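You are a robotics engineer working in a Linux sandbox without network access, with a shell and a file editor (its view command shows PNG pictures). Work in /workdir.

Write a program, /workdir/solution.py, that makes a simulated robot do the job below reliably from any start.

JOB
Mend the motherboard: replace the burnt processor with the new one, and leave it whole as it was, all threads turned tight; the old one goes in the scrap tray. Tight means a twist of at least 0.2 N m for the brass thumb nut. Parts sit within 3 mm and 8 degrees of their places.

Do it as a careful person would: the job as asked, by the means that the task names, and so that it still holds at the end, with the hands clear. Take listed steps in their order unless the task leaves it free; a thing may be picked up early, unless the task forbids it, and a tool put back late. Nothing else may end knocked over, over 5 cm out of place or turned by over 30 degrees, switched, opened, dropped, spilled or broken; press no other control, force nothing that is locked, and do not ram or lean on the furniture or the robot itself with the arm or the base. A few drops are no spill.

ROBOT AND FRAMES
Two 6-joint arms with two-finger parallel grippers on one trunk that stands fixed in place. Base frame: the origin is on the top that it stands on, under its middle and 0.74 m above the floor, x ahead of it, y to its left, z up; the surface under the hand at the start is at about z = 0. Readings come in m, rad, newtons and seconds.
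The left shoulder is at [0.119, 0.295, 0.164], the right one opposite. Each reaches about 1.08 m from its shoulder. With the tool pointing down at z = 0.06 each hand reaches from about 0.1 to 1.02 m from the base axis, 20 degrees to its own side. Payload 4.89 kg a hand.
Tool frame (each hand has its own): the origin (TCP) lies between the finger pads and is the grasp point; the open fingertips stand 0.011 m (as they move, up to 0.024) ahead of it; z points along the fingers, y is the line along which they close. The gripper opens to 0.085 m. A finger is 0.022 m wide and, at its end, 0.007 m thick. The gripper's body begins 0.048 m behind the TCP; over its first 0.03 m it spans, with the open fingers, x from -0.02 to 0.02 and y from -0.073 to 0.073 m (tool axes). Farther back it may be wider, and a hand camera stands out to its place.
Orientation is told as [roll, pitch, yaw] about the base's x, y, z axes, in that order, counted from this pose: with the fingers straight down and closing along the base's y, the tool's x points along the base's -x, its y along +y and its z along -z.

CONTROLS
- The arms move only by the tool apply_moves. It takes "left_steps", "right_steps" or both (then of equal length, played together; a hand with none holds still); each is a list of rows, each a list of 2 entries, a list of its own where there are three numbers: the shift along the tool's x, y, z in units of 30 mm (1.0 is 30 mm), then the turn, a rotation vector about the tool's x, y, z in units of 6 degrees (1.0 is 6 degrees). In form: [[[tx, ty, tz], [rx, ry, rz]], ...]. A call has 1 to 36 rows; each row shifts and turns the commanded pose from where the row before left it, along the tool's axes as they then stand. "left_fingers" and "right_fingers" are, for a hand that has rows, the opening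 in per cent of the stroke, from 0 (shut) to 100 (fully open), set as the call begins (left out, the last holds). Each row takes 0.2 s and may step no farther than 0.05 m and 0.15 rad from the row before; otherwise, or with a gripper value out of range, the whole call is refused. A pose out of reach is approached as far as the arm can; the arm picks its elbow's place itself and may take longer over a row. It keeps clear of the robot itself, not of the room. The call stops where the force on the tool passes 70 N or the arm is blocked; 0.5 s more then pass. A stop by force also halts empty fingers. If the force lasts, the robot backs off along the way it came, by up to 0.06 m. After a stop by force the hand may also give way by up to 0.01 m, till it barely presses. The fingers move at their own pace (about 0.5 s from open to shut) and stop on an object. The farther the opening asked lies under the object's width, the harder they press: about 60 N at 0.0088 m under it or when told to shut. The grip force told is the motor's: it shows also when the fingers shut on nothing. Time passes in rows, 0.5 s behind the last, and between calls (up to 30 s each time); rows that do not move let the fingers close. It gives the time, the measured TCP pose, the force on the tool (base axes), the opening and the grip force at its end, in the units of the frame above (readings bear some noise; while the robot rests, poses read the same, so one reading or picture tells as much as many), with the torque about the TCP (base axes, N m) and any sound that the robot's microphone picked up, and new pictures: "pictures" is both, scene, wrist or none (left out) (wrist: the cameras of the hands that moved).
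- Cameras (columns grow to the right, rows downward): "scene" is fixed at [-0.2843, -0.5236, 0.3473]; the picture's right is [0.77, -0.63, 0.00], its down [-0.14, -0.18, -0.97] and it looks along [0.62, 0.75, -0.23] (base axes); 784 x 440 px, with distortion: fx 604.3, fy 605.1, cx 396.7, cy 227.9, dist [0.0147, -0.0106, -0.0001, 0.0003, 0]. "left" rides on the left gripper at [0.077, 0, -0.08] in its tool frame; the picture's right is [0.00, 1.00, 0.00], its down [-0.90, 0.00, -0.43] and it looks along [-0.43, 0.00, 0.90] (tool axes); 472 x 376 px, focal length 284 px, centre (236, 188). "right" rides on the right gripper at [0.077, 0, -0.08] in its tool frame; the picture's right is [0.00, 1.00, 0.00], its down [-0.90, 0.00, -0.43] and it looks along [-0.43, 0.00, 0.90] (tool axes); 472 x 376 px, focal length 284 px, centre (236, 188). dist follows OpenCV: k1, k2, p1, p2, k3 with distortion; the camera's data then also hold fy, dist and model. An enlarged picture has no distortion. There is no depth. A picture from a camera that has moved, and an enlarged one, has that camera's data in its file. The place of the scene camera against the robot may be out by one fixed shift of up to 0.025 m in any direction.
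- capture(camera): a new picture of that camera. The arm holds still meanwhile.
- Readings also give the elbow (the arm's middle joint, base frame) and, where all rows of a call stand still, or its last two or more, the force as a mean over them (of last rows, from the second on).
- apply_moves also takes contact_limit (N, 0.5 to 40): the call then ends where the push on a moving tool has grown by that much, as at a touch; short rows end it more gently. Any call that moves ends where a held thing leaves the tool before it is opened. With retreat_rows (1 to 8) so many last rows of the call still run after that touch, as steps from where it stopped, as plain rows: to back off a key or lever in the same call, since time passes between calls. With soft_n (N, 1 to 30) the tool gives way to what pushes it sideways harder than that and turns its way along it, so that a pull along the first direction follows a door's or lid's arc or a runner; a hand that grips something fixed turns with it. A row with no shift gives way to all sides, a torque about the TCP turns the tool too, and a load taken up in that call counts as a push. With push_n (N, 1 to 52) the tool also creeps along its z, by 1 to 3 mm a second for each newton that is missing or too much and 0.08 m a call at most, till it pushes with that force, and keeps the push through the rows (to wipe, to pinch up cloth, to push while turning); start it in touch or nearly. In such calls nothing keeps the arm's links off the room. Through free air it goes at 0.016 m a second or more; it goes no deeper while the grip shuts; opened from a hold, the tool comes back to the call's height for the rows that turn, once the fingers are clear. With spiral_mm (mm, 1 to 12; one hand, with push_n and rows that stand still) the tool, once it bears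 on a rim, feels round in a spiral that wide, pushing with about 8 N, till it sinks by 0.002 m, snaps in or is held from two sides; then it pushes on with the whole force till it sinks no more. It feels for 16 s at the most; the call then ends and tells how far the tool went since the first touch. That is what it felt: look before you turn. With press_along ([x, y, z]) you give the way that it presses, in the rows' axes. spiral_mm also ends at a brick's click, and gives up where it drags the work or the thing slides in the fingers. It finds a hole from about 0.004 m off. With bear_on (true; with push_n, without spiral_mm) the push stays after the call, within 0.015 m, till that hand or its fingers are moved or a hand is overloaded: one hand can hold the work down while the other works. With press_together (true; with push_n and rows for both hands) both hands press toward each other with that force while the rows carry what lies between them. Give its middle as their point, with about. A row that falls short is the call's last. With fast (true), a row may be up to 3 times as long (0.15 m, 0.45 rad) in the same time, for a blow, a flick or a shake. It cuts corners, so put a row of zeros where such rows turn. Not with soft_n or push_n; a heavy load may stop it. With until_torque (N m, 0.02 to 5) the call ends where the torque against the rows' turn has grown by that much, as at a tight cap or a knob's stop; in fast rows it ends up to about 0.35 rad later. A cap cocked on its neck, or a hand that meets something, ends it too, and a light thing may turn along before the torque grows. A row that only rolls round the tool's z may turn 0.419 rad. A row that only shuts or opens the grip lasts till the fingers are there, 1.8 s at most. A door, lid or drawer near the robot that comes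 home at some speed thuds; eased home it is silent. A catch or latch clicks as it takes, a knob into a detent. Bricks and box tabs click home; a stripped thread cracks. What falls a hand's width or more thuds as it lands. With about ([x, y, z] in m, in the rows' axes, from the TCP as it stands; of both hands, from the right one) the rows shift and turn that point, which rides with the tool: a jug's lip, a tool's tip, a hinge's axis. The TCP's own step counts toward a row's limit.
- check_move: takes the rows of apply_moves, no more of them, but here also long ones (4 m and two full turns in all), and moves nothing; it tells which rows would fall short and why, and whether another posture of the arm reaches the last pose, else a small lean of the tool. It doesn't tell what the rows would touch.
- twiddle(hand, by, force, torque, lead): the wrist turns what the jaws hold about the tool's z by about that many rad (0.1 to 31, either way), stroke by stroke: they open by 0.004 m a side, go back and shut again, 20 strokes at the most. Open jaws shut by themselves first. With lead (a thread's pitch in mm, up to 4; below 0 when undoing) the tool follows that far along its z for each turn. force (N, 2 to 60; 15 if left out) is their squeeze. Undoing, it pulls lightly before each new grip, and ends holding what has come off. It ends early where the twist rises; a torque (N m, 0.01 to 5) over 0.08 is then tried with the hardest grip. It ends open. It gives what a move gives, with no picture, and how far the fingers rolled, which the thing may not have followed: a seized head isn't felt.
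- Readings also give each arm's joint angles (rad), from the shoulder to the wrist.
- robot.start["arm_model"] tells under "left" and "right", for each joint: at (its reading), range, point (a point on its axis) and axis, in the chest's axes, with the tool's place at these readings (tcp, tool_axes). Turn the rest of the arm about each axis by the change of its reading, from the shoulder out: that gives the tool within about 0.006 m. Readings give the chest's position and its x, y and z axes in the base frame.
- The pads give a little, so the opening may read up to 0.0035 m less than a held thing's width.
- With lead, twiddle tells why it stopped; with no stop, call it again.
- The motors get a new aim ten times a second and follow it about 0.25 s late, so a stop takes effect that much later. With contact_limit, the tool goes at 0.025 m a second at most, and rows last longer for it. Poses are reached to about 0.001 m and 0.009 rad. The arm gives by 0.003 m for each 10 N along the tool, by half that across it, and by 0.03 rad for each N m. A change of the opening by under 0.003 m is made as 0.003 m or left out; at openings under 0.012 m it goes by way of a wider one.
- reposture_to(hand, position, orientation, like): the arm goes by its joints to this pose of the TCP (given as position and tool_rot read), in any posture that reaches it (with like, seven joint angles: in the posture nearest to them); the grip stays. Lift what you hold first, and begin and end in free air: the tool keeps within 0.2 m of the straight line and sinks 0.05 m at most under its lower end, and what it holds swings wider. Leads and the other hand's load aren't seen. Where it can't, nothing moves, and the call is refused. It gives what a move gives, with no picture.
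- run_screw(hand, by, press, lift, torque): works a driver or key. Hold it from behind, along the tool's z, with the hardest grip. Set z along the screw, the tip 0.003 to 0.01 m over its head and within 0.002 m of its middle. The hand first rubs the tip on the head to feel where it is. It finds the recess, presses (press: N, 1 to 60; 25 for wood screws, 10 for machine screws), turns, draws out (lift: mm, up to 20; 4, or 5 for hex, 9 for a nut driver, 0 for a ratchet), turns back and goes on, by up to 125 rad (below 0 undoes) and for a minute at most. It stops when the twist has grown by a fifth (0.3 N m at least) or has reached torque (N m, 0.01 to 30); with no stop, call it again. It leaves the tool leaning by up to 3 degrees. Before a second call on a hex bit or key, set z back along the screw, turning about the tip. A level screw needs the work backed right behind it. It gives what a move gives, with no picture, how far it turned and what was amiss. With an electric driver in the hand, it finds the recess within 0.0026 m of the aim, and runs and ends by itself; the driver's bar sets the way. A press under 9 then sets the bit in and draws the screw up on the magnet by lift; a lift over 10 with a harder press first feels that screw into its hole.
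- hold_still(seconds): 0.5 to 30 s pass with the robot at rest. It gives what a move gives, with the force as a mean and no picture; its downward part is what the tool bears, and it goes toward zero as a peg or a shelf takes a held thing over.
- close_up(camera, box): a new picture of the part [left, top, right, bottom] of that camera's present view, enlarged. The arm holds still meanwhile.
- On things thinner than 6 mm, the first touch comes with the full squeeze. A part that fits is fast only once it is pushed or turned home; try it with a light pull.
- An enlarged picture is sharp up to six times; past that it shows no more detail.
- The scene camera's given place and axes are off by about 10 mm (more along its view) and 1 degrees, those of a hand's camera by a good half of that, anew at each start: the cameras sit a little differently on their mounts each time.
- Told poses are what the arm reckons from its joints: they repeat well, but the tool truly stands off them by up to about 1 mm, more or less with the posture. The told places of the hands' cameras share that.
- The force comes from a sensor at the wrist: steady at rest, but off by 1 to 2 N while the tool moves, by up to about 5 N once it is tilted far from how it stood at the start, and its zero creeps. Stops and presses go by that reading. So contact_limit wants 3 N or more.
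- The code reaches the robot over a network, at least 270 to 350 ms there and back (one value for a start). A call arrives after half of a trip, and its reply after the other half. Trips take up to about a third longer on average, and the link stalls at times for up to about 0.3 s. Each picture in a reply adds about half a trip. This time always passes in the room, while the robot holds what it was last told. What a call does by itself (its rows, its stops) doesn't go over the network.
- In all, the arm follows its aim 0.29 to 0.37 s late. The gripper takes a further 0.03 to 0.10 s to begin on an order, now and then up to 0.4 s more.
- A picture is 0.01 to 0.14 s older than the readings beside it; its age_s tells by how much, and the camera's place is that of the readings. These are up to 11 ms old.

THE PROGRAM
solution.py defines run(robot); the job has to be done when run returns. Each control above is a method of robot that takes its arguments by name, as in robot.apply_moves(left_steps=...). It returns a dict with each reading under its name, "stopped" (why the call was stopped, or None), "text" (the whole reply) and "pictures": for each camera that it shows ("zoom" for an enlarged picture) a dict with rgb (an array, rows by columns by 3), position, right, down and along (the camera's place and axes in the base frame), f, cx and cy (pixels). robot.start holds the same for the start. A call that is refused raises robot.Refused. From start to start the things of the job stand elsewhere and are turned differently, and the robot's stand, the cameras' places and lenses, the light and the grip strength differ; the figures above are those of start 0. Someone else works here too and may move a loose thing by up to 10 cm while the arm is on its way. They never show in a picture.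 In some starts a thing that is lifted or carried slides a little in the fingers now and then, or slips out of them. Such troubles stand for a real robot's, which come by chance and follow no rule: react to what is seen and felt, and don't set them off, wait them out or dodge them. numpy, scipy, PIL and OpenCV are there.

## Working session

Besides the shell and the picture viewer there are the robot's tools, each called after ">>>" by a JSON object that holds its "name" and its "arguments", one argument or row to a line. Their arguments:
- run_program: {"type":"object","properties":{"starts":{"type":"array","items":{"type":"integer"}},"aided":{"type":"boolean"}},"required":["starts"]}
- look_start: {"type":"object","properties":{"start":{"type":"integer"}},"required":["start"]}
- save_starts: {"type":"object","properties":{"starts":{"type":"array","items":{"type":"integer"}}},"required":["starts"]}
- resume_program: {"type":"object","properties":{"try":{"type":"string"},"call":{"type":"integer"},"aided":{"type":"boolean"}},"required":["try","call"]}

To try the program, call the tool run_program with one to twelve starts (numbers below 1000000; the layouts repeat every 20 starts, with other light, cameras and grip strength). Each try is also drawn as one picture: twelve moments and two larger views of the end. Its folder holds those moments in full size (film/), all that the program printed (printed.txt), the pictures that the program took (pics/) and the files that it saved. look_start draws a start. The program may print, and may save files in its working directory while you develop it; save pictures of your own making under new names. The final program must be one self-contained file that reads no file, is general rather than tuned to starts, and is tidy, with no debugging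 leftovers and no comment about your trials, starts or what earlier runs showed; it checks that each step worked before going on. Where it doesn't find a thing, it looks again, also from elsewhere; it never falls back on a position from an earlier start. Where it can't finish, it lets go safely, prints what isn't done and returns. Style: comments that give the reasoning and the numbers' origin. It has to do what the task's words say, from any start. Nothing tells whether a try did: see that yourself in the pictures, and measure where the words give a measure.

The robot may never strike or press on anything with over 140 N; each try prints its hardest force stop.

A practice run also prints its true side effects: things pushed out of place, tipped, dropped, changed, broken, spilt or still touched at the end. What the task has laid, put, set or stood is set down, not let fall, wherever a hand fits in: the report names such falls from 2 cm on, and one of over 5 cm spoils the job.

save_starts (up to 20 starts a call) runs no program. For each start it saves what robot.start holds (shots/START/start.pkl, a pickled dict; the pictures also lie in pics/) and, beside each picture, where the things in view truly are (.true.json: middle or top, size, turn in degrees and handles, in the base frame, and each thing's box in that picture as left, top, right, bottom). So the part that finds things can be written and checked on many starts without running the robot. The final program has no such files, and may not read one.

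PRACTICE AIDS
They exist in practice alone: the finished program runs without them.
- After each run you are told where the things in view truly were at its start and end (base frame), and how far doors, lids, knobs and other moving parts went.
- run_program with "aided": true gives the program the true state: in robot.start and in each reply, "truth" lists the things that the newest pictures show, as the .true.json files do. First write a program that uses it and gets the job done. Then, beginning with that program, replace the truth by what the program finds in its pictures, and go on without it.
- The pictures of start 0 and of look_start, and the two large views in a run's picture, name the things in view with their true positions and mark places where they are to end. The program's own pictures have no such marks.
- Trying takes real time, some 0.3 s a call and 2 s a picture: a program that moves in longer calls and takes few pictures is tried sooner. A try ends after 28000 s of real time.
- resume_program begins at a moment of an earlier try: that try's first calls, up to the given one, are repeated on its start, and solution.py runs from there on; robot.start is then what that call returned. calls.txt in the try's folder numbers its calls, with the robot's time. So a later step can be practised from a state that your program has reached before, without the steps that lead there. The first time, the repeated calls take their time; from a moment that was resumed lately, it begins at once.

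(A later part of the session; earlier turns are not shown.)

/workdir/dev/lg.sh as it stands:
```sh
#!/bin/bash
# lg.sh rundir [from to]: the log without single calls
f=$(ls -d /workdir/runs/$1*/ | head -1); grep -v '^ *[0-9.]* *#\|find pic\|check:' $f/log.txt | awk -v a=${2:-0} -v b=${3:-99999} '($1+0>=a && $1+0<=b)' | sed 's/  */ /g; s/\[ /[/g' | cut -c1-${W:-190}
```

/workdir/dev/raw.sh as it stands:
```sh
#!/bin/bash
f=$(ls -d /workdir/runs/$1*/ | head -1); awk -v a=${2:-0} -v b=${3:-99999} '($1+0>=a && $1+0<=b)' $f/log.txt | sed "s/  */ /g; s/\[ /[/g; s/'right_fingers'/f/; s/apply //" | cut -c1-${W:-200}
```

View /workdir/pics/maps1.png

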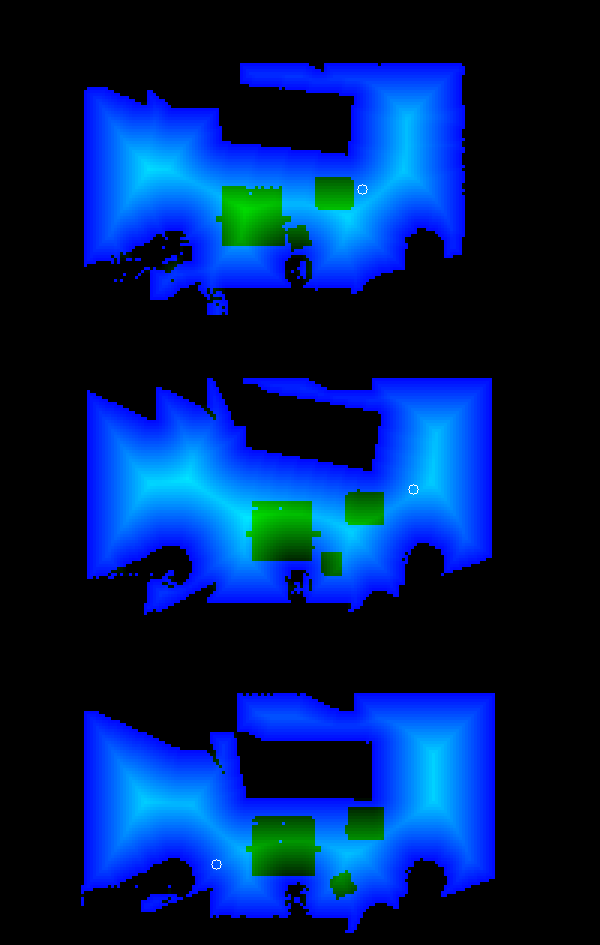

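```bash
cd /workdir && for r in 028_start43 028_start57; do W=150 dev/lg.sh $r 0 580 | grep "PLACE \[\|slipped\|INSPECT"; echo; done; dev/raw.sh 028_start46 84 87 | cut -c1-250
```

```text
 75.2 PLACE [170. 230. 0.][0. 0. 45.2]
 189.2 PLACE [170. -100. 0.][0. 0. 0.3]
 302.1 PLACE [280. 210. 0.][0. 0. 0.1]
 333.5 PLACE [340. -370. 0.][0. 0. 0.]
 368.8 PLACE [460. -400. 0.][0. 0. 0.1]
 464.8 PLACE [340. -490. 0.][0. 0. 134.2]
 514.9 INSPECT new processor True at [342. -489. 0.] pic 280 best mid [341.5 -489.3 2. ] tilt 0 col 1.00 met 0.92 t 5 took mid [342. -489. 3.] tilt 0 
 535.9 PRINT The new processor has slipped out of the fingers.
 566.7 INSPECT new processor True at [309. -389. -0.] pic 307 best mid [309.1 -388.8 2. ] tilt 0 col 0.99 met 0.89 t 5 took mid [309. -389. 3.] tilt 0

 74.6 PLACE [130. -120. 0.][0. 0. 0.1]
 184.3 PLACE [200. 0. 0.][0. 0. 0.2]
 307.9 PLACE [220. 310. 0.][0. 0. -0.4]
 341.9 PLACE [290. -250. 0.][0. 0. -0.2]
 375.6 PLACE [410. -300. 0.][0. 0. 0.1]
 420.5 INSPECT heat sink True at [410. -299. -0.] pic 240 best mid [409.3 -299.6 13.3] tilt 0 col 0.98 met 0.88 t 19 took mid [409. -300. 13.] tilt 0 
 530.2 PLACE [340. -390. 0.][0. 0. 133.9]
 577.5 PRINT The new processor has slipped out of the fingers.

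 84.0 #55 4 [169.6 220. 45.3] [0.2 0.3 45. ] F [0.2, -1.6, 0.1] Mz 0.0 gap 66.8 0.0 
 84.0 LOCATE fan
 85.9 #58 3 {f: 100.0} [169.5 219.4 68.1] [0.2 0.3 45. ] F [0.2, -1.0, 0.0] Mz 0.03 gap 85.1 0.2 >> stops so far: 1 / stopped in row 3 (left hand): the arm was blocked (arm near the other arm); the co
 85.9 PRINT no way to [169.8 220. 91.6][0. 0. 45.1]
 85.9 PRINT Looking for the fan.
 85.9 check: right hand would fall short: row 1, 2, 3 (row 1: the arm would meet the other arm; short by 0.182 m and 0.14 rad; another posture 
 85.9 check: right hand would fall short: row 1, 2, 3 (row 1: the arm would meet the other arm; short by 0.042 m and 0.14 rad; no clear posture
 85.9 check: right hand would fall short: row 3, 4 (row 3: the arm would meet the other arm; short by 0.0 m and 0.419 rad; no clear posture rea
 85.9 check: right hand would fall short: row 1, 2, 3, 4, 5, 6, 7 (row 1: the arm would meet the other arm; short by 0.042 m and 0.0 rad; anoth
 85.9 check: right hand would fall short: row 1, 2, 3, 4, 5, 6, 7 (row 1: the arm would meet the other arm; short by 0.042 m and 0.0 rad; no cl
 85.9 check: right hand would fall short: row 1, 2 (row 1: the arm would meet the other arm; short by 0.042 m and 0.0 rad; another posture of t
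 85.9 check: right hand would fall short: row 1, 2, 3, 4, 5 (row 1: the arm would meet the other arm; short by 0.042 m and 0.14 rad; another po
```

```bash
cd /workdir && W=200 dev/raw.sh 028_start43 436 483 | grep -v "find pic" | uniq -c | cut -c5-200; echo; W=170 dev/lg.sh 028_start57 495 570
```

```text
  1  441.1 #239 19 {f: 100.0} [251.4 -219.5 98.1] [-0.1 -0.1 -179.9] F [0.2, -0.6, 0.2] Mz -0.01 gap 85.2 0.1 
  1  441.1 #240 close_up [170, 123, 302, 229] 
  1  441.1 SIGHT burnt processor True [251.9 -218.9 3.9][-0. -0. 90.1] T [251 -219 7] y0.0 t0
  1  441.1 PUT_ON new processor
  1  441.1 PICK new processor
  1  441.1 LOCATE new processor
  1  447.5 #243 20 {f: 100.0} [67.9 -108.1 105.5] [0. 0. 87.1] F [0.2, -0.9, -0.6] Mz -0.03 gap 85.2 0.0 
  1  447.5 #244 close_up [170, 125, 305, 232] 
  1  447.5 SIGHT new processor True [67.8 -110.6 16.1][0. 0. -3.] T [68 -111 19] y-93.0 t0
  1  450.3 #247 2 {f: 61.2} [67.3 -110.3 70.5] [0. 0. 87.1] F [0.9, -1.1, 0.1] Mz 0.0 gap 52.4 0.0 
  1  451.7 #248 2 [67.8 -110.6 60.8] [0. 0. 87.1] F [0.5, -0.3, 0.2] Mz 0.0 gap 52.4 0.2 
  1  454.1 #249 7 {'contact_limit': 5} [68.3 -110.3 35.8] [0. 0. 87.1] F [0.5, -0.5, 1.4] Mz 0.01 gap 52.4 0.1 
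  1  455.6 #250 1 {f: 35.3} [68.3 -110.2 35.9] [0. 0. 87.1] F [0.2, -0.6, 1.0] Mz -0.01 gap 40.0 43.5 
  1  455.6 #251 close_up [158, 186, 319, 315] 
  1  455.6 GRIP new processor [68.4 -111.1 16.1][0. -0. -2.8] in tool [0.9 -0.2 19.8] T [68 -111 19] y-93.0 t0
  1  458.0 #252 4 [67.9 -110.6 47.8] [0. 0. 87.1] F [0.0, -0.6, -1.1] Mz -0.01 gap 40.0 44.3 
  1  458.0 OFFER new processor
  1  464.8 #254 27 [165.7 51. 64.4] [0.1 -0.2 89.4] F [0.6, -0.7, 0.2] Mz 0.0 gap 40.0 44.3 
  1  464.8 #255 close_up [144, 173, 332, 323] 
  1  464.8 HELD new processor change [-0.2 0.5 3. ][-19.7 0.4 -0.3] middle [165.6 51.6 50.4][-19.4 0.6 -0.8] T [165 51 51] y-90.0 t18
  1  464.8 FREE_PLACE new processor
  1  464.8 check: right hand would fall short: row 3, 4, 5 (row 3: the arm would meet the robot's body; short by 0.052 m and 0.07 rad; no clear post
  1  464.8 PLACE [340. -490. 0.][0. 0. 134.2]
  1  464.8 SET_DOWN new processor
  1  475.0 #259 36 [319.5 -400. 48.1] [-0.3 -16.8 -99.6] F [0.6, 0.3, -0.7] Mz -0.02 gap 40.0 44.1 
  1  477.6 #260 8 [343.4 -486.2 33.4] [-0.6 -19.4 -135.7] F [1.1, -0.6, -1.0] Mz -0.04 gap 40.0 43.7 
  1  479.7 #261 11 {'contact_limit': 5} [343.7 -486.3 25.5] [-0.6 -19.4 -135.7] F [1.1, 0.3, 0.1] Mz -0.01 gap 40.0 44.2 >> stopped in row 7 (right hand): the force on the tool changed by as much 
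  1  481.1 #262 1 {f: 61.2} [343.8 -486.3 25.5] [-0.5 -19.9 -135.8] F [0.7, -0.3, -0.5] Mz -0.02 gap 52.4 0.1 
  1  482.9 #263 4 [343.3 -486.2 50.7] [-0.5 -19.9 -135.8] F [0.7, 0.0, -0.7] Mz -0.02 gap 52.4 0.1 
  1  482.9 PICK new processor
  1  482.9 LOCATE new processor
  1  482.9 PRINT Looking for the new processor.

 500.5 SIGHT new processor True [104.2 -0.5 16.3][-0.1 0. 18.7] T [104 0 19] y-71.0 t0
 510.4 GRIP new processor [104.1 0.7 16. ][-0.1 -0. 18.5] in tool [-1.9 0.4 20.3] T [105 0 19] y-71.0 t0
 512.8 OFFER new processor
 518.5 HELD new processor change [-0.6 -0.4 -21.7][-3.9 0. 0.1] middle [164.9 149.9 24.8][-3.9 0.2 0.1] T [166 154 56] y-89.0 t53
 527.5 HELD new processor change [-0.1 1.8 -2.1][-8.6 0.2 -0.4] middle [165. 152.4 25. ][-8.3 0.2 -0.6] T [166 152 58] y-90.0 t49
 530.2 HELD new processor change [-0. 3.5 -19.4][-4.3 0.3 -0.4] middle [164.8 153.4 25.4][-12.6 0.6 -0.9] T [166 152 78] y-90.0 t49
 530.2 FREE_PLACE new processor
 530.2 PLACE [340. -390. 0.][0. 0. 133.9]
 530.2 SET_DOWN new processor
 552.7 PICK new processor
 552.7 LOCATE new processor
 560.7 SIGHT new processor True [354.4 -374.8 -0. ][0. -0. 140.3] T [354 -376 3] y50.0 t0
```

```bash
cd /workdir; wc -l src/*; cat dev/build.sh; cat src/a_geometry.py src/b_shapes.py
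```

```text
   103 src/a_geometry.py
   340 src/b_shapes.py
   289 src/c_vision.py
   287 src/d_hand.py
  1000 src/e_job.py
  2019 total
#!/bin/bash
# build.sh [final | extra dev file]
cd /workdir; cat src/[a-z]_*.py > solution.py; [ "$1" = final ] || cat dev/hook.py $1 >> solution.py; python3 -c "import ast;ast.parse(open('solution.py').read())" && wc -l solution.py; python3 -m pyflakes solution.py 2>/dev/null | head
"""Replace a motherboard's burnt processor.

The right arm does the work and sees through its wrist camera; the left one stays out of the way.
The order is the leaflet's: fan, thumb nuts, clamp bar and heat sink come off and wait on the bench,
the burnt processor goes to the scrap tray, and the new one and the cooler go on in reverse.

Every pose comes from fitting a wire model of the thing to a picture. Loose things are looked at
right before they are gripped (somebody may have moved them), and again in the hand right before
they are put in (they may have slid). Lengths are in m, those of the models in mm.
"""
from collections import namedtuple
from copy import copy
from itertools import chain, product, repeat

import cv2
import numpy as np
from scipy import ndimage, optimize
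from scipy.spatial.transform import Rotation

MM = 0.001
DEG = np.pi / 180
X, Y, Z = np.eye(3)
inv = np.linalg.inv


class Trouble(Exception):
    """A step has failed in every way that the program knows."""


# ---------------------------------------------------------------------------- poses (4 x 4)

def pose(axes=np.eye(3), place=(0, 0, 0)):
    result = np.eye(4)
    result[:3, :3], result[:3, 3] = axes, place
    return result


def twist(six):
    """The pose of a shift (first three numbers) and a rotation vector (last three)."""
    return pose(Rotation.from_rotvec(np.array(six[3:6], float)).as_matrix(), six[:3])


def shift(x=0.0, y=0.0, z=0.0):
    return pose(place=(x, y, z))


def turn(x=0.0, y=0.0, z=0.0):
    return twist([0, 0, 0, x, y, z])


def apply(frame, points):
    return np.asarray(points) @ frame[:3, :3].T + frame[:3, 3]


def rotation_vector(frame):
    return Rotation.from_matrix(frame[:3, :3]).as_rotvec()


def yaw_of(frame):
    return np.arctan2(frame[1, 0] - frame[0, 1], frame[0, 0] + frame[1, 1])


def tilt_of(frame):
    return np.arccos(np.clip(frame[2, 2], -1, 1))


def wrap(angle, period=2 * np.pi):
    return (angle + period / 2) % period - period / 2


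def unit(vector):
    return vector / (np.linalg.norm(vector) + 1e-12)


def distance(a, b):
    """Level distance between two poses."""
    return np.linalg.norm(a[:2, 3] - b[:2, 3])


def span(reach, step):
    """Even steps from -reach to reach, through zero."""
    count = int(reach / step + 1e-6)
    return np.arange(-count, count + 1) * step


def lattice(*axes):
    return np.stack(np.meshgrid(*axes, indexing='ij'), -1).reshape(-1, len(axes))


DOWN = pose(np.diag([-1.0, 1.0, -1.0]))     # the tool at orientation [0, 0, 0]


def upright(x, y, z, yaw):
    """A tool pose with the fingers straight down."""
    return shift(x, y, z) @ turn(z=yaw) @ DOWN


def tip_lead(gap):
    """How far the fingertips stand ahead of the TCP. They swing on 57 mm links, which
    gives the data sheet's 11 mm when open and 24 mm when shut."""
    return np.sqrt(0.05715 ** 2 - (gap / 2 - 0.0058) ** 2) - 0.0328


# ---------------------------------------------------------------------------- models

COLOURS = ('bench', 'green', 'red', 'pink', 'gold', 'brown', 'olive', 'grey', 'light', 'dark')


def rectangle(x0, x1, y0, y1):
    return np.array([[x0, y0], [x1, y0], [x1, y1], [x0, y1]], float)


def box(half_x, half_y):
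    return rectangle(-half_x, half_x, -half_y, half_y)


def circle(radius, x=0.0, y=0.0, count=24):
    angle = (np.arange(count) + 0.5) * 2 * np.pi / count
    return np.c_[x + radius * np.cos(angle), y + radius * np.sin(angle)]


def rounded(x0, x1, y0, y1, radius):
    """A rectangle with round corners."""
    centres = rectangle(x0 + radius, x1 - radius, y0 + radius, y1 - radius)[[2, 3, 0, 1]]
    return np.repeat(centres, 4, axis=0) + circle(radius, count=16)


def along(outline, step):
    """Points about a step apart on a closed outline, and its direction at each."""
    points, directions = [], []
    for a, b in zip(outline, np.roll(outline, -1, axis=0)):
        length = np.linalg.norm(b - a)
        count = max(1, round(length / step))
        points += [a + (b - a) * (k + 0.5) / count for k in range(count)]
        directions += [(b - a) / length] * count
    return np.array(points), np.array(directions)


def prism(outline, z0, z1):
    """A convex, anticlockwise outline drawn up from z0 to z1, as planes (normals, offsets)."""
    side = np.roll(outline, -1, axis=0) - outline
    normals = np.c_[side[:, 1], -side[:, 0]] / np.linalg.norm(side, axis=1)[:, None]
    offsets = np.r_[(normals * outline).sum(1), z1, -z0] * MM
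    return np.r_[np.c_[normals, np.zeros(len(side))], [[0, 0, 1], [0, 0, -1]]], offsets


def blocked(points, eye, solids):
    """Which points have one of the solids between them and the eye."""
    result = np.zeros(len(points), bool)
    for normals, offsets in solids:
        rate = (eye - points) @ normals.T
        rate[np.abs(rate) < 1e-12] = 1e-12
        crossing = (offsets - 0.1 * MM - points @ normals.T) / rate
        enters = np.where(rate < 0, crossing, 0).max(1)
        leaves = np.where(rate > 0, crossing, 1).min(1)
        result |= enters < leaves
    return result


class Shape:
    """What a thing looks like: edges, solids that hide edges, and spots of known colour.
    Its origin is the middle of its foot, with z up and y along the line of the studs."""

    def __init__(self, step):
        self.step = step
        self.solids, self.hulls = [], []        # as planes, and as corners
        self.points, self.directions = np.zeros((0, 3)), np.zeros((0, 3))
        self.spots, self.colours, self.weights = np.zeros((0, 3)), np.zeros(0, int), np.zeros(0)
        self.facing = np.zeros((0, 3))          # of each spot; zero for those beside the thing
        self.pinches = []       # where it can be gripped: (middle, closing line, width)
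        self.downs = []         # what it can stand on: (direction, grasps that it takes to right it)
        self.ways_up = [np.eye(4)]      # the same as turns, without those that look alike
        self.tipping = 0        # let go at up to this tilt, it falls upright

    def edge(self, outline, z, step=None):
        points, directions = along(outline, step or self.step)
        self.points = np.r_[self.points, np.c_[points, np.full(len(points), z)] * MM]
        self.directions = np.r_[self.directions, np.c_[directions, np.zeros(len(points))]]

    def solid(self, outline, z0, z1):
        self.solids.append(prism(outline, z0, z1))
        self.hulls.append(np.array([[x, y, z] for x, y in outline for z in (z0, z1)]) * MM)

    def block(self, outline, z0, z1):
        self.solid(outline, z0, z1)
        self.edge(outline, z0)
        self.edge(outline, z1)

    def paint(self, colour, spots, z, weight=1.0, facing=Z):
        """The spots have this colour; with a weight below zero they have another."""
        count = len(spots)
        self.spots = np.r_[self.spots, np.c_[np.array(spots), np.full(count, z)] * MM]
        self.colours = np.r_[self.colours, [COLOURS.index(colour)] * count]
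        self.weights = np.r_[self.weights, [weight / count] * count]
        self.facing = np.r_[self.facing, np.broadcast_to(facing, (count, 3))]

    def paint_sides(self, colour, outline, heights, step):
        """About a third of the sides faces up when the thing has fallen over."""
        spots, directions = along(outline, step)
        for z in heights:
            self.paint(colour, spots, z, 3 / len(heights), np.cross(np.c_[directions, 0 * spots[:, 0]], Z))

    def surround(self, colour, outline, height, step, weight=1.0):
        """The thing's colour ends within this outline, which keeps it from matching larger things."""
        for z in (0, height):
            self.paint(colour, along(outline, step)[0], z, -weight / 2, facing=0)

    def upright_edge(self, x, y, z0, z1):
        heights = np.linspace(z0, z1, 5)[1:-1]
        self.points = np.r_[self.points, lattice([x], [y], heights) * MM]
        self.directions = np.r_[self.directions, [[0, 0, 1]] * len(heights)]

    def pinch(self, middles, line, width):
        self.pinches += [(np.array(middle) * MM, np.array(line, float), width * MM) for middle in middles]

    def stands(self, sides, tipping):
        self.downs = [(-Z, 0), (Z, 2)] + [(sign * side, 1) for side in sides for sign in (-1, 1)]
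        self.ways_up += [turn(x=np.pi)] + [turn(*np.cross(Z, side) * np.pi / 2) for side in sides[:2]]
        self.tipping = tipping * DEG

    def finished(self):
        """Edges along x, y and z each fix other things, so the rarer kind counts for more."""
        kind = np.abs(self.directions).argmax(1)
        self.worth = np.bincount(kind)[kind] ** -0.7
        self.worth /= self.worth.sum()
        self.low, self.high = self.points.min(0), self.points.max(0)
        self.low[2] = 0
        self.middle = (self.low + self.high) / 2
        self.radius = np.linalg.norm(self.points - self.middle, axis=1).max()
        self.moved = np.zeros_like(self.points)
        boxes = [map(np.linspace, hull.min(0), hull.max(0), (np.ptp(hull, axis=0) // 0.015 + 2).astype(int))
                 for hull in self.hulls if len(hull) == 8]
        self.skin = np.concatenate(self.hulls + [lattice(*axes) for axes in boxes])
        return self

    def corners(self, margin=0.0):
        return lattice(*zip(self.low - [margin, margin, 0], self.high + [margin, margin, 0]))


# The sizes below are measured on the parts, in rectified close-ups.
STUD_Y = 50          # the two studs stand this far to either side of the socket's middle
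STUD_TOP, PCB_TOP = 94, 18.6
GOLD_MARK = np.array([[-30.5, 30.5], [-30.5, 47.5], [-47.5, 30.5]])


def board_shape():
    """The bolted board with its cooler on. The origin lies on the bench under the socket."""
    shape = Shape(4)
    shape.edge(rectangle(-90, 110, -105, 105), 3.9)                     # base plate
    shape.edge(rectangle(-75, 95.1, -85.1, 85.1), PCB_TOP)
    shape.edge(GOLD_MARK, PCB_TOP, step=2)
    shape.edge(rectangle(-50, 2, -82.2, -72.1), 30)                     # white connector
    shape.edge(circle(9.3), 80.1)                                       # the fan's hub
    shape.solid(rectangle(-75, 95, -85, 85), 17, PCB_TOP)
    shape.solid(rectangle(-50, 2, -82.2, -72.1), PCB_TOP, 30)
    shape.solid(rectangle(72, 97, -50, 75), PCB_TOP, 38)                # ports
    shape.solid(box(27.5, 27.5), PCB_TOP, 80)
    for side in (-1, 1):
        shape.solid(circle(13, y=side * STUD_Y, count=12), 55, 80)
        shape.solid(rectangle(-8, 8, *sorted((side * 26, side * 57))), 55, 98)
    shape.paint('green', lattice([-55, -38, 30, 85], [-62, 62, 75]), PCB_TOP)
    shape.paint('bench', along(rectangle(-110, 130, -135, 135), 60)[0], 0, 0.5)
    shape.paint('dark', lattice([-22, 22], [-22, 22]), 80, 0.5)
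    shape.paint('light', circle(4, count=4), 80, 0.5)
    shape.paint('light', lattice([-42, -24, -6], [-77]), 30, 0.5)
    shape.paint('gold', [GOLD_MARK.mean(0)], PCB_TOP, 0.2)
    return shape.finished()


def body(*blocks):
    """A shape that is only kept clear of, from (outline, height) pairs."""
    shape = Shape(0)
    for outline, height in blocks:
        shape.solid(outline, 0, height)
    return shape


BOARD_BODY = body(
    (rectangle(-90, 110, -105, 105), 4), (box(10, 125), 9),                     # plate, bolts
    (rectangle(-75, 95, -85, 85), PCB_TOP), (rectangle(-69, -61, -64, 64), 27),     # board, slot
    (rectangle(-50, 2, -82, -72), 30), (rectangle(46, 65, -44, 44), 27),        # connector, capacitors
    (circle(10.5, 60, -68), 23), (rectangle(72, 97, -40, 72), 48),              # cell, ports
    (box(19, 19), 26), *((box(7.5, 7.5) + corner, 40) for corner in box(21.5, 21.5)),   # socket, guides
    *((circle(radius, y=y), top) for y in (-STUD_Y, STUD_Y) for radius, top in ((5.5, 25), (3.2, STUD_TOP))))
TRAY_BODY = body((box(65, 55), 4), *((rectangle(*wall), 26) for wall in (
    (-65, -61, -55, 55), (61, 65, -55, 55), (-65, 65, -55, -51), (-65, 65, 51, 55))))
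PAD_BODY = body((box(35, 35), 3), (box(14, 14), 16))


def fan_shape():
    shape = Shape(3)
    shape.block(box(27.5, 27.5), 0, 12)
    shape.edge(circle(9.3, count=48), 12.1)                             # the hub's white label
    for side in (-1, 1):
        arm = np.r_[[[-7, 30.5], [7, 30.5]], circle(7, y=STUD_Y, count=20)[:10]] * side
        shape.solid(arm, 14, 30)
        shape.edge(arm, 30, step=2)
        shape.solid(rectangle(-8, 8, *sorted((side * 26, side * 30.5))), 0, 30)
        shape.paint('dark', lattice([-4, 4], side * np.array([33, 42, 52])), 30, 0.5)
    shape.paint('light', np.r_[circle(7, count=6), [[0, 0]]], 12)
    shape.paint('dark', np.r_[lattice([-24, 24], [-24, -18, 18, 24]), circle(10.5, count=8)], 12)
    shape.paint('dark', lattice([-16, 16], [-52, -42, 42, 52]), 14, -0.5, facing=0)
    shape.paint('dark', np.r_[lattice([-24, 24], [-24, -18, 18, 24]), lattice([0], [-56, 0, 56])], 0,
                facing=-Z)
    shape.paint_sides('dark', box(27.5, 27.5), [6], 12)
    shape.pinch([(0, 0, 6)], X, 55)
    shape.pinch([(-21, 0, 6), (21, 0, 6)], Y, 55)                       # beside the arms
    shape.stands([X], 55)
    return shape.finished()


def nut_shape():
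    shape = Shape(1.5)
    shape.block(circle(12.8, count=48), 5, 15)                          # mean of the flutes
    shape.solid(circle(6.4), 0, 5)
    shape.edge(circle(6.4), 0)
    for z in (0, 15):
        shape.edge(circle(3.2, count=16), z)
    shape.paint('gold', np.r_[circle(11, count=12), circle(6, count=6)], 15)
    shape.paint('gold', circle(11, count=12), 5, facing=-Z)
    shape.paint_sides('gold', circle(12.8), [7, 13], 4)
    shape.paint_sides('gold', circle(6.4, count=12), [2], 4)
    shape.surround('gold', circle(16, count=12), 15, 10)
    across = [turn(z=angle)[:3, 0] for angle in np.arange(8) * np.pi / 8]
    for line in across:
        shape.pinch([(0, 0, 10)], line, 25.6)
    shape.pinch([(0, 0, 7.5)], Z, 15)
    shape.stands(across, 0)
    return shape.finished()


def bar_shape():
    shape = Shape(4)
    shape.solid(box(7, 59), 0, 10)
    shape.edge(box(7, 59), 0)
    shape.edge(box(6.8, 58.8), 10, step=2.5)                            # inside its chamfer
    for z, facing in ((10, Z), (0, -Z)):
        shape.paint('red', lattice([-4.5, 4.5], span(56, 14)), z, facing=facing)
        for side in (-1, 1):
            shape.edge(circle(3.9, y=side * STUD_Y, count=20), z)
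    shape.paint_sides('red', box(7, 59), [5], 14)
    shape.surround('red', box(11, 63), 10, 12)
    for line, width in ((X, 14), (Z, 10)):
        shape.pinch(lattice([0], [0, -40, 40], [5]), line, width)
    shape.stands([X], 40)
    shape.downs[1] = (Z, 0)         # its top and its foot are alike
    del shape.ways_up[1]
    return shape.finished()


def sink_shape():
    shape = Shape(10)
    shape.solid(box(25, 25), 0, 3)
    shape.edge(box(25, 25), 0, step=4)
    fins = np.linspace(-24.2, 24.2, 15)
    for x in fins:
        top = 24 if abs(x) < 8 else 26                                  # the groove for the bar
        fin = rectangle(x - 0.8, x + 0.8, -25, 25)
        shape.solid(fin, 0, top)
        shape.edge(fin, top)
        for corner in fin[[0, 2]]:
            shape.upright_edge(*corner, 3, top)
        shape.paint('light', lattice([x], [-22, 0, 22]), top, 0.5 / len(fins))
    shape.paint('grey', lattice(span(21, 7), span(21, 7)), 25)
    shape.paint('light', lattice(span(21, 14), span(21, 14)), 0, facing=-Z)
    shape.paint_sides('grey', box(25, 25), [5, 21], 12)
    shape.surround('grey', box(29, 29), 26, 12)
    for line in (X, Y):
        shape.pinch([(0, 0, 13)], line, 50)
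    shape.stands([X, Y], 40)
    return shape.finished()


def processor_shape(colour, underside):
    """The cut, gold corner is at (-x, +y), as it is in the socket."""
    def cut_square(half, cut):
        return np.array([[-half, -half], [half, -half], [half, half],
                         [cut - half, half], [-half, half - cut]])

    shape = Shape(2)
    shape.block(cut_square(20, 5.5), 0, 2)
    shape.solid(cut_square(18.7, 4.7), 2, 6)
    shape.edge(cut_square(18.7, 4.7), 6)
    shape.edge(np.array([[-18.6, 5.2], [-5.2, 18.6]]), 6)
    band = np.array([[-16, 11], [-13.5, 13.5], [-11, 16]])
    shape.paint('gold', band, 6, 0.5)
    shape.paint(colour, along(box(16, 16), 8)[0][:10], 6)
    shape.paint(colour, lattice([-15.5], [-10, -2]), 6, 0.2)
    shape.paint(underside, lattice(span(16, 16), span(16, 16)), 0, facing=-Z)
    shape.surround(colour, box(24, 24), 6, 12, 0.7)
    shape.paint(underside, along(box(24, 24), 12)[0], 0, -0.7, facing=-Z)
    for line in (X, Y):
        shape.pinch([(0, 0, 2)], line, 40)
    shape.stands([], 80)
    return shape.finished()


def tray_shape():
    shape = Shape(5)
    shape.edge(rounded(-65, 65, -55, 55, 12), 26)
    shape.edge(rounded(-65, 65, -55, 55, 12), 0)
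    shape.solid(rounded(-65, 65, -55, 55, 12), 0, 26)
    shape.paint('red', along(box(58, 48), 16)[0], 26)
    shape.surround('red', box(73, 63), 26, 16)
    return shape.finished()


def pad_shape():
    """The pink pad on which the new processor waits."""
    shape = Shape(5)
    shape.solid(box(35, 35), 0, 3)
    shape.solid(box(20, 20), 3, 22)
    shape.edge(box(35, 35), 3)
    shape.paint('pink', along(box(30, 30), 12)[0], 3)
    shape.surround('pink', box(42, 42), 3, 16)
    return shape.finished()


def finger_solids(gap):
    """The fingers and their links in the tool's frame, a little oversize."""
    inner, tip = gap / 2 / MM, tip_lead(gap) / MM
    solids = []
    for side in (-1, 1):
        for width, y0, y1, z in ((12, inner - 0.3, inner + 10, tip + 1),
                                 (16, inner + 5, inner + 60, tip - 12),
                                 (20, max(0.8 * inner, 7), 70, tip - 51)):
            solids.append(prism(rectangle(-width, width, *sorted((side * y0, side * y1))), -60, z))
    return solids


def hand_skin(gap):
    """Points on the outside of the fingers, gripper, camera and flange, in the tool's frame."""
    inner, tip = gap / 2 / MM, tip_lead(gap) / MM
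    finger = np.r_[lattice(span(11, 5.5), inner + np.array([0, 3.7, 7.5]), [tip]),
                   lattice([-11, 11], [inner, inner + 8], tip - np.array([6, 12, 20])),
                   lattice([-12, 0, 12], [inner, inner + 13], [tip - 30]),
                   lattice(span(19, 9.5), inner + np.array([0, 15, 30]), [tip - 45]),
                   lattice(span(20, 10), np.arange(0, 74, 12), [-48])]
    camera = np.array([[x, y, z] for y in span(24, 12)
                       for x, z in ((56, -84), (70, -78), (84, -72), (98, -66), (110, -92))])
    rings = [np.c_[circle(radius, count=20), np.full(20, z)]
             for radius, z in ((40, -78), (40, -130), (48, -190))]
    return np.concatenate([finger, finger * [1, -1, 1], camera, *rings]) * MM
```

```bash
cd /workdir; cat src/c_vision.py
```

```text
# ---------------------------------------------------------------------------- seeing

def ramp(value, zero, one):
    return np.clip((value - zero) / (one - zero), 0, 1)


def chroma(rgb):
    """log(red / green) and log(green / blue), which shade and exposure hardly change."""
    logs = np.log(rgb + 4)
    return logs[..., :2] - logs[..., 1:]


class View:
    """A picture of the wrist camera with everything needed to measure in it."""

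    def __init__(self, picture, tool, gap, mount_error, bench_chroma):
        self.rgb = cv2.GaussianBlur(np.asarray(picture['rgb'], np.float32), (0, 0), 0.7)
        axes = np.array([picture['right'], picture['down'], picture['along']]).T
        self.told = pose(Rotation.from_matrix(axes).as_matrix(), picture['position'])
        self.camera = self.told @ mount_error
        self.focal = picture['f']
        self.centre = np.array([picture['cx'], picture['cy']]) - 0.5     # to array indices
        self.size = np.array(self.rgb.shape[1::-1])
        self.tool, self.gap, self.bench_chroma = tool, gap, bench_chroma
        self.layers = {}

    def project(self, points):
        """Pixels of points in the camera's frame."""
        return points[..., :2] / np.maximum(points[..., 2:], 1e-3) * self.focal + self.centre

    def pixels(self, points):
        """Pixels of points in the base frame."""
        return self.project(apply(inv(self.camera), points))

    def scale(self, frame):
        """Pixels to the metre at a thing's distance."""
        return self.focal / max((inv(self.camera) @ frame)[2, 3], 0.05)

    def shows(self, points):
        """Which points in the base frame lie in the picture and clear of the fingers."""
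        pixels, to_tool = self.pixels(points), inv(self.tool)
        inside = ((pixels > 3) & (pixels < self.size - 4)).all(1)
        inside[inside] = ~blocked(apply(to_tool, points[inside]),
                                  apply(to_tool, self.camera[:3, 3]), finger_solids(self.gap))
        return inside

    def colours(self):
        """How much each pixel has of each of COLOURS, from 0 to 1. The limits lie midway
        between the chromas and brightnesses of the things themselves."""
        if 'colours' not in self.layers:
            both = chroma(self.rgb)
            red, yellow, level = both[..., 0], both[..., 1], self.rgb.max(2)
            bench = ramp(np.linalg.norm(both - self.bench_chroma, axis=2), 0.2, 0.11)
            plain = ramp(np.hypot(red - 0.04, yellow - 0.06), 0.28, 0.16)
            brass = ramp(red, -0.25, -0.1) * ramp(red, 0.9, 0.65) * ramp(yellow, 0.3, 0.6)
            glare = ramp(self.rgb[..., 1], 225, 245)        # a lamp's image in metal has no colour
            maps = dict(
                bench=bench,
                green=ramp(np.minimum(-red, yellow), 0.08, 0.2),
                red=ramp(red, 0.5, 0.75),
                pink=ramp(red, 0.15, 0.27) * ramp(red, 0.75, 0.6) * ramp(yellow, 0.25, 0.12),
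                gold=np.maximum(brass, 0.5 * glare),
                brown=ramp(red, 0, 0.15) * ramp(red, 0.9, 0.65) * ramp(yellow, 0.15, 0.35),
                olive=ramp(np.hypot(red + 0.04, yellow - 0.22), 0.17, 0.1),
                grey=plain,
                light=plain * ramp(level, 60, 95),
                dark=plain * ramp(level, 100, 70))
            self.layers['colours'] = np.stack([maps[name] for name in COLOURS], -1)
        return self.layers['colours']

    def evidence(self, blur):
        """Layers for the search: each colour from -1 to 1, then the local edge direction as the
        cosine and sine of twice its angle. All are zero (no evidence) where the fingers are."""
        blur = round(max(blur, 0.5) * 2) / 2
        if blur not in self.layers:
            gx, gy = (cv2.Sobel(self.rgb, -1, *order) / 4 for order in ((1, 0), (0, 1)))
            xx, yy, xy = (gx * gx).sum(2), (gy * gy).sum(2), (gx * gy).sum(2)
            direction = np.stack([xx - yy, 2 * xy], -1) / (xx + yy + 150)[..., None]
            layers = np.concatenate([2 * self.colours() - 1, direction], -1).astype(np.float32)
            layers *= self.clear_of_fingers()[..., None]
            layers = cv2.GaussianBlur(layers, (0, 0), blur)
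            self.layers[blur] = np.pad(layers, ((1, 1), (1, 1), (0, 0)))
        return self.layers[blur]

    def clear_of_fingers(self):
        if 'clear' not in self.layers:
            columns, rows = (np.arange(2, size, 4) for size in self.size)
            rays = (lattice(rows, columns)[:, ::-1] - self.centre) / self.focal
            to_tool = inv(self.tool) @ self.camera
            far = apply(to_tool, np.c_[rays, np.ones(len(rays))])
            clear = ~blocked(far, to_tool[:3, 3], finger_solids(self.gap))
            clear = clear.reshape(len(rows), len(columns)).astype(np.float32)
            self.layers['clear'] = cv2.resize(clear, tuple(map(int, self.size)))
        return self.layers['clear']

    def outline(self, shape, frame, clip=True):
        """Which edge points of a shape the camera can see, their pixels and edge normals."""
        eye = apply(inv(frame), self.camera[:3, 3])
        seen = ~blocked(shape.points - shape.moved, eye, shape.solids)
        if clip:
            seen &= self.shows(apply(frame, shape.points))
        points = shape.points[seen]
        pixels = self.pixels(apply(frame, points))
        ahead = self.pixels(apply(frame, points + 0.1 * MM * shape.directions[seen])) - pixels
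        ahead /= np.linalg.norm(ahead, axis=1)[:, None] + 1e-12
        return seen, pixels, ahead[:, ::-1] * [1, -1]

    def match(self, shape, frame, shifts, step):
        """How well the picture agrees with the shape at frame + each shift: colour, edges."""
        layers = self.evidence(0.4 * step * self.scale(frame))
        to_camera = inv(self.camera)
        moved = (to_camera[:3, :3] @ shifts.T).astype(np.float32)[..., None]
        samples = 120 if len(shifts) < 5000 else 40

        def cells(points):
            """Where the layers of each point's pixel begin, for each shift."""
            x, y, z = apply(to_camera @ frame, points).T.astype(np.float32)[:, None] + moved
            scale = np.float32(self.focal) / np.maximum(z, 1e-3)
            column, row = (np.clip(value * scale + float(centre + 1.5), 0, int(size + 1)).astype(np.int32)
                           for value, centre, size in zip((x, y), self.centre, self.size))
            return (row * layers.shape[1] + column) * layers.shape[2]

        # A spot beside the thing says nothing if the thing itself is before or behind it.
        # Nor does one on a steep face, which mirrors the bench.
        eye, beside = apply(inv(frame), self.camera[:3, 3]), ~shape.facing.any(1)
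        counts = beside | (shape.facing @ frame[2, :3] > 0.4)
        spots = shape.spots[counts]
        hidden = blocked(spots + beside[counts, None] * (spots - eye), eye, shape.solids)
        weights = shape.weights[counts] * ~hidden
        weights[weights < 0] *= min(weights[weights > 0].sum(), 1)      # it takes the colour to be it
        colour = layers.take(cells(spots) + shape.colours[counts]) @ weights / (np.abs(weights).sum() + 1e-6)

        seen, _, normals = self.outline(shape, frame, clip=False)
        worth = np.cumsum(shape.worth[seen])
        keep = np.searchsorted(worth, (np.arange(samples) + 0.5) / samples * worth[-1])
        index, (x, y) = cells(shape.points[seen][keep]) + len(COLOURS), normals[keep].T
        edges = layers.take(index) @ (x * x - y * y) + layers.take(index + 1) @ (2 * x * y)
        return colour, edges / samples

    def snap(self, pixels, normals, reach):
        """Offset along each normal to the nearest strong edge, and a weight from 0 to 1."""
        steps = span(np.ceil(reach) + 1.5, 0.5)
        profile = 0
        for aside in (-1.5, 0, 1.5):        # three lines side by side average out the grain
            start = pixels + aside * normals[:, ::-1] * [1, -1]
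            line = (start[:, None] + steps[:, None] * normals[:, None]).astype(np.float32)
            profile = profile + cv2.remap(self.rgb, line, None, cv2.INTER_CUBIC,
                                          borderMode=cv2.BORDER_REPLICATE) / 3
        slope = np.linalg.norm(profile[:, 2:] - profile[:, :-2], axis=2)
        before, here, after, steps = slope[:, :-2], slope[:, 1:-1], slope[:, 2:], steps[2:-2]
        merit = here / (here + 12) * np.exp(-0.5 * (steps / (0.6 * reach)) ** 2)
        merit *= (here >= before) & (here > after)
        best = np.arange(len(pixels)), merit.argmax(1)
        before, here, after = before[best], here[best], after[best]
        vertex = 0.25 * (before - after) / np.minimum(before - 2 * here + after, -1e-6)
        weights = (merit[best] > 0) * here ** 2 / (here ** 2 + 36)
        return steps[best[1]] + np.clip(vertex, -0.25, 0.25), weights


Fit = namedtuple('Fit', 'frame colour met')     # met: the share of the edges that are there


def merit(fit):
    return fit.met + 0.5 * fit.colour


def search(views, shape, guess, axes, reach, swing, step, count=1):
    """Try the shape on a grid of poses round the guess: shifted within reach along the axes and
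    turned within swing about them. Gives the count best poses that are not each other's
    neighbours, each with its colour score."""
    shifts = lattice(*(span(r, step) for r in reach)) @ axes.T
    pivot = pose(axes, apply(guess, shape.middle))
    pitch = 1.5 * step / shape.radius           # moves the shape's rim by little more than a step
    found = []
    for angles in lattice(*(span(s, min(s, pitch)) if s else [0] for s in swing)):
        frame = pivot @ turn(*angles) @ inv(pivot) @ guess
        colour, edges = np.mean([view.match(shape, frame, shifts, step) for view in views], axis=0)
        total = colour + edges
        for _ in range(count):
            k = total.argmax()
            found.append((total[k], shift(*shifts[k]) @ frame, colour[k]))
            total[np.linalg.norm(shifts - shifts[k], axis=1) < 2.5 * step] = -np.inf
    best, corners = [], shape.corners()
    for _, frame, colour in sorted(found, key=lambda item: -item[0]):
        if len(best) < count and all(np.abs(apply(frame, corners) - apply(other, corners)).max()
                                     > 2.5 * step for other, _ in best):
            best.append((frame, colour))
    return best


def refine(views, shape, guess, axes, spread):
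    """Pull the shape's edges onto those of the pictures (Gauss-Newton, outliers weighed down).
    spread says how far it may be expected to shift along the axes and to turn about them."""
    pivot = pose(axes, apply(guess, shape.middle))
    rest = inv(pivot) @ guess
    x, met = np.zeros(6), 0.0
    for reach in np.array([1.5, 1.2, 1.0, 0.8, 0.6, 0.5, 0.4, 0.4]) * MM:
        frame = pivot @ twist(x) @ rest
        normal, right, hits, worth = np.diag(1 / spread ** 2), -x / spread ** 2, 0.0, 0.0
        for view in views:
            seen, pixels, normals = view.outline(shape, frame)
            if seen.sum() < 8:
                continue
            scale = view.scale(frame)
            within = max(1.5, reach * scale)
            offsets, weights = view.snap(pixels, normals, within)
            error = 0.3 + 0.1 * MM * scale          # of an edge in the picture and in the model
            weights *= shape.worth[seen]
            hits += weights @ (1 / (1 + (offsets / (2.5 * error)) ** 4))
            worth += shape.worth[seen].sum()
            # Neighbouring points err alike, so a whole shape counts as 40 independent ones.
            weights *= 40 / error ** 2 / (1 + (offsets / (0.35 * within)) ** 2)
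            slopes = np.array([
                ((view.pixels(apply(pivot @ twist(x + nudge) @ rest, shape.points[seen])) - pixels)
                 * normals).sum(1) / 1e-6 for nudge in 1e-6 * np.eye(6)])
            normal += (slopes * weights) @ slopes.T
            right += (slopes * weights) @ offsets
        x = x + np.linalg.solve(normal, right)
        met = hits / max(worth, 0.2 * len(views))   # a scrap of the shape is no proof
    frame = pivot @ twist(x) @ rest
    colour = np.mean([view.match(shape, frame, np.zeros((1, 3)), 0)[0] for view in views])
    return Fit(frame, colour, met)


def find_all(views, shape, guess, reach, swing, step, spread, axes=np.eye(3), count=4):
    """Search from coarse to fine and refine the best few poses."""
    fits = []
    for frame, _ in search(views, shape, guess, axes, reach, swing, step, count):
        fine = step
        while fine > 0.8 * MM:
            near, turned = np.minimum(reach, 1.4 * fine), np.minimum(swing, 1.5 * fine / shape.radius)
            fine /= 3
            for about_one_axis in np.diag(turned)[turned > 0] if turned.any() else [turned]:
                frame = search(views, shape, frame, axes, near, about_one_axis, fine)[0][0]
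        fits.append(refine(views, shape, frame, axes, spread))
    return fits


def find(*arguments, **options):
    return max(find_all(*arguments, **options), key=merit)


def lying(shape, way_up, place):
    """The shape's pose, that way up, with its middle over a place and its lowest point at it."""
    x, y, _ = apply(way_up, shape.middle)
    return shift(*place - np.array([x, y, apply(way_up, shape.corners())[:, 2].min()])) @ way_up


def find_anyhow(views, shape, period, place):
    """The fits near a place of a thing that may be any way up and may lean on something.
    Most things come to rest level, so such fits get a small bonus."""
    step, fits = shape.radius / 16 + 2 * MM, []
    for way_up in shape.ways_up:
        swing = period / 2 if abs(way_up[2, 2]) > 0.5 else np.pi
        for frame, _ in search(views, shape, lying(shape, way_up, place), np.eye(3),
                               (0.024, 0.024, 0.024), (0, 0, swing), step, count=2):
            near, turned = [2 * step] * 3, 2 * step / shape.radius
            fits += find_all(views, shape, frame, near, (36 * DEG, 36 * DEG, turned), step, LOOSE, count=2)
            fits += [fit._replace(met=fit.met + 0.04) for fit in
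                     find_all(views, shape, frame, near, (0, 0, turned), step, LEVEL, count=2)]
    return fits


def as_seen(view, shape, frame):
    """The shape with its edges moved to where this picture has them, its pose being known.
    Fitted to a later picture from the same side, it is free of the model's small errors."""
    seen, pixels, normals = view.outline(shape, frame)
    offsets, weights = view.snap(pixels, normals, max(1.5, 0.7 * MM * view.scale(frame)))
    to_camera = inv(view.camera) @ frame
    points = apply(to_camera, shape.points[seen])
    points[:, :2] += normals * (offsets * (weights > 0.5) * points[:, 2] / view.focal)[:, None]
    learnt = copy(shape)
    learnt.moved = np.zeros_like(shape.points)
    learnt.moved[seen] = apply(inv(to_camera), points) - shape.points[seen]
    learnt.points = shape.points + learnt.moved
    return learnt


# How free a thing is, as three shifts and three turns. RESTING: on a top of known height. LEVEL: on
# any top. In the tool's axes (y between the pads), GRIPPED: still resting; HELD: as it was last
# seen; SLID: anywhere between the pads. LOOSE: anyhow.
RESTING = np.array([5 * MM, 5 * MM, 0.2 * MM, 0.15 * DEG, 0.15 * DEG, 5 * DEG])
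LEVEL = np.array([5 * MM, 5 * MM, 5 * MM, 0.15 * DEG, 0.15 * DEG, 5 * DEG])
GRIPPED = np.array([5 * MM, 0.3 * MM, 0.2 * MM, 0.15 * DEG, 0.15 * DEG, 1 * DEG])
HELD = np.array([0.3 * MM, 0.3 * MM, 0.3 * MM, 0.4 * DEG, 0.5 * DEG, 1 * DEG])
SLID = np.array([5 * MM, 0.5 * MM, 5 * MM, 0.4 * DEG, 5 * DEG, 1 * DEG])
LOOSE = np.array([5 * MM, 5 * MM, 5 * MM, 5 * DEG, 5 * DEG, 5 * DEG])
```

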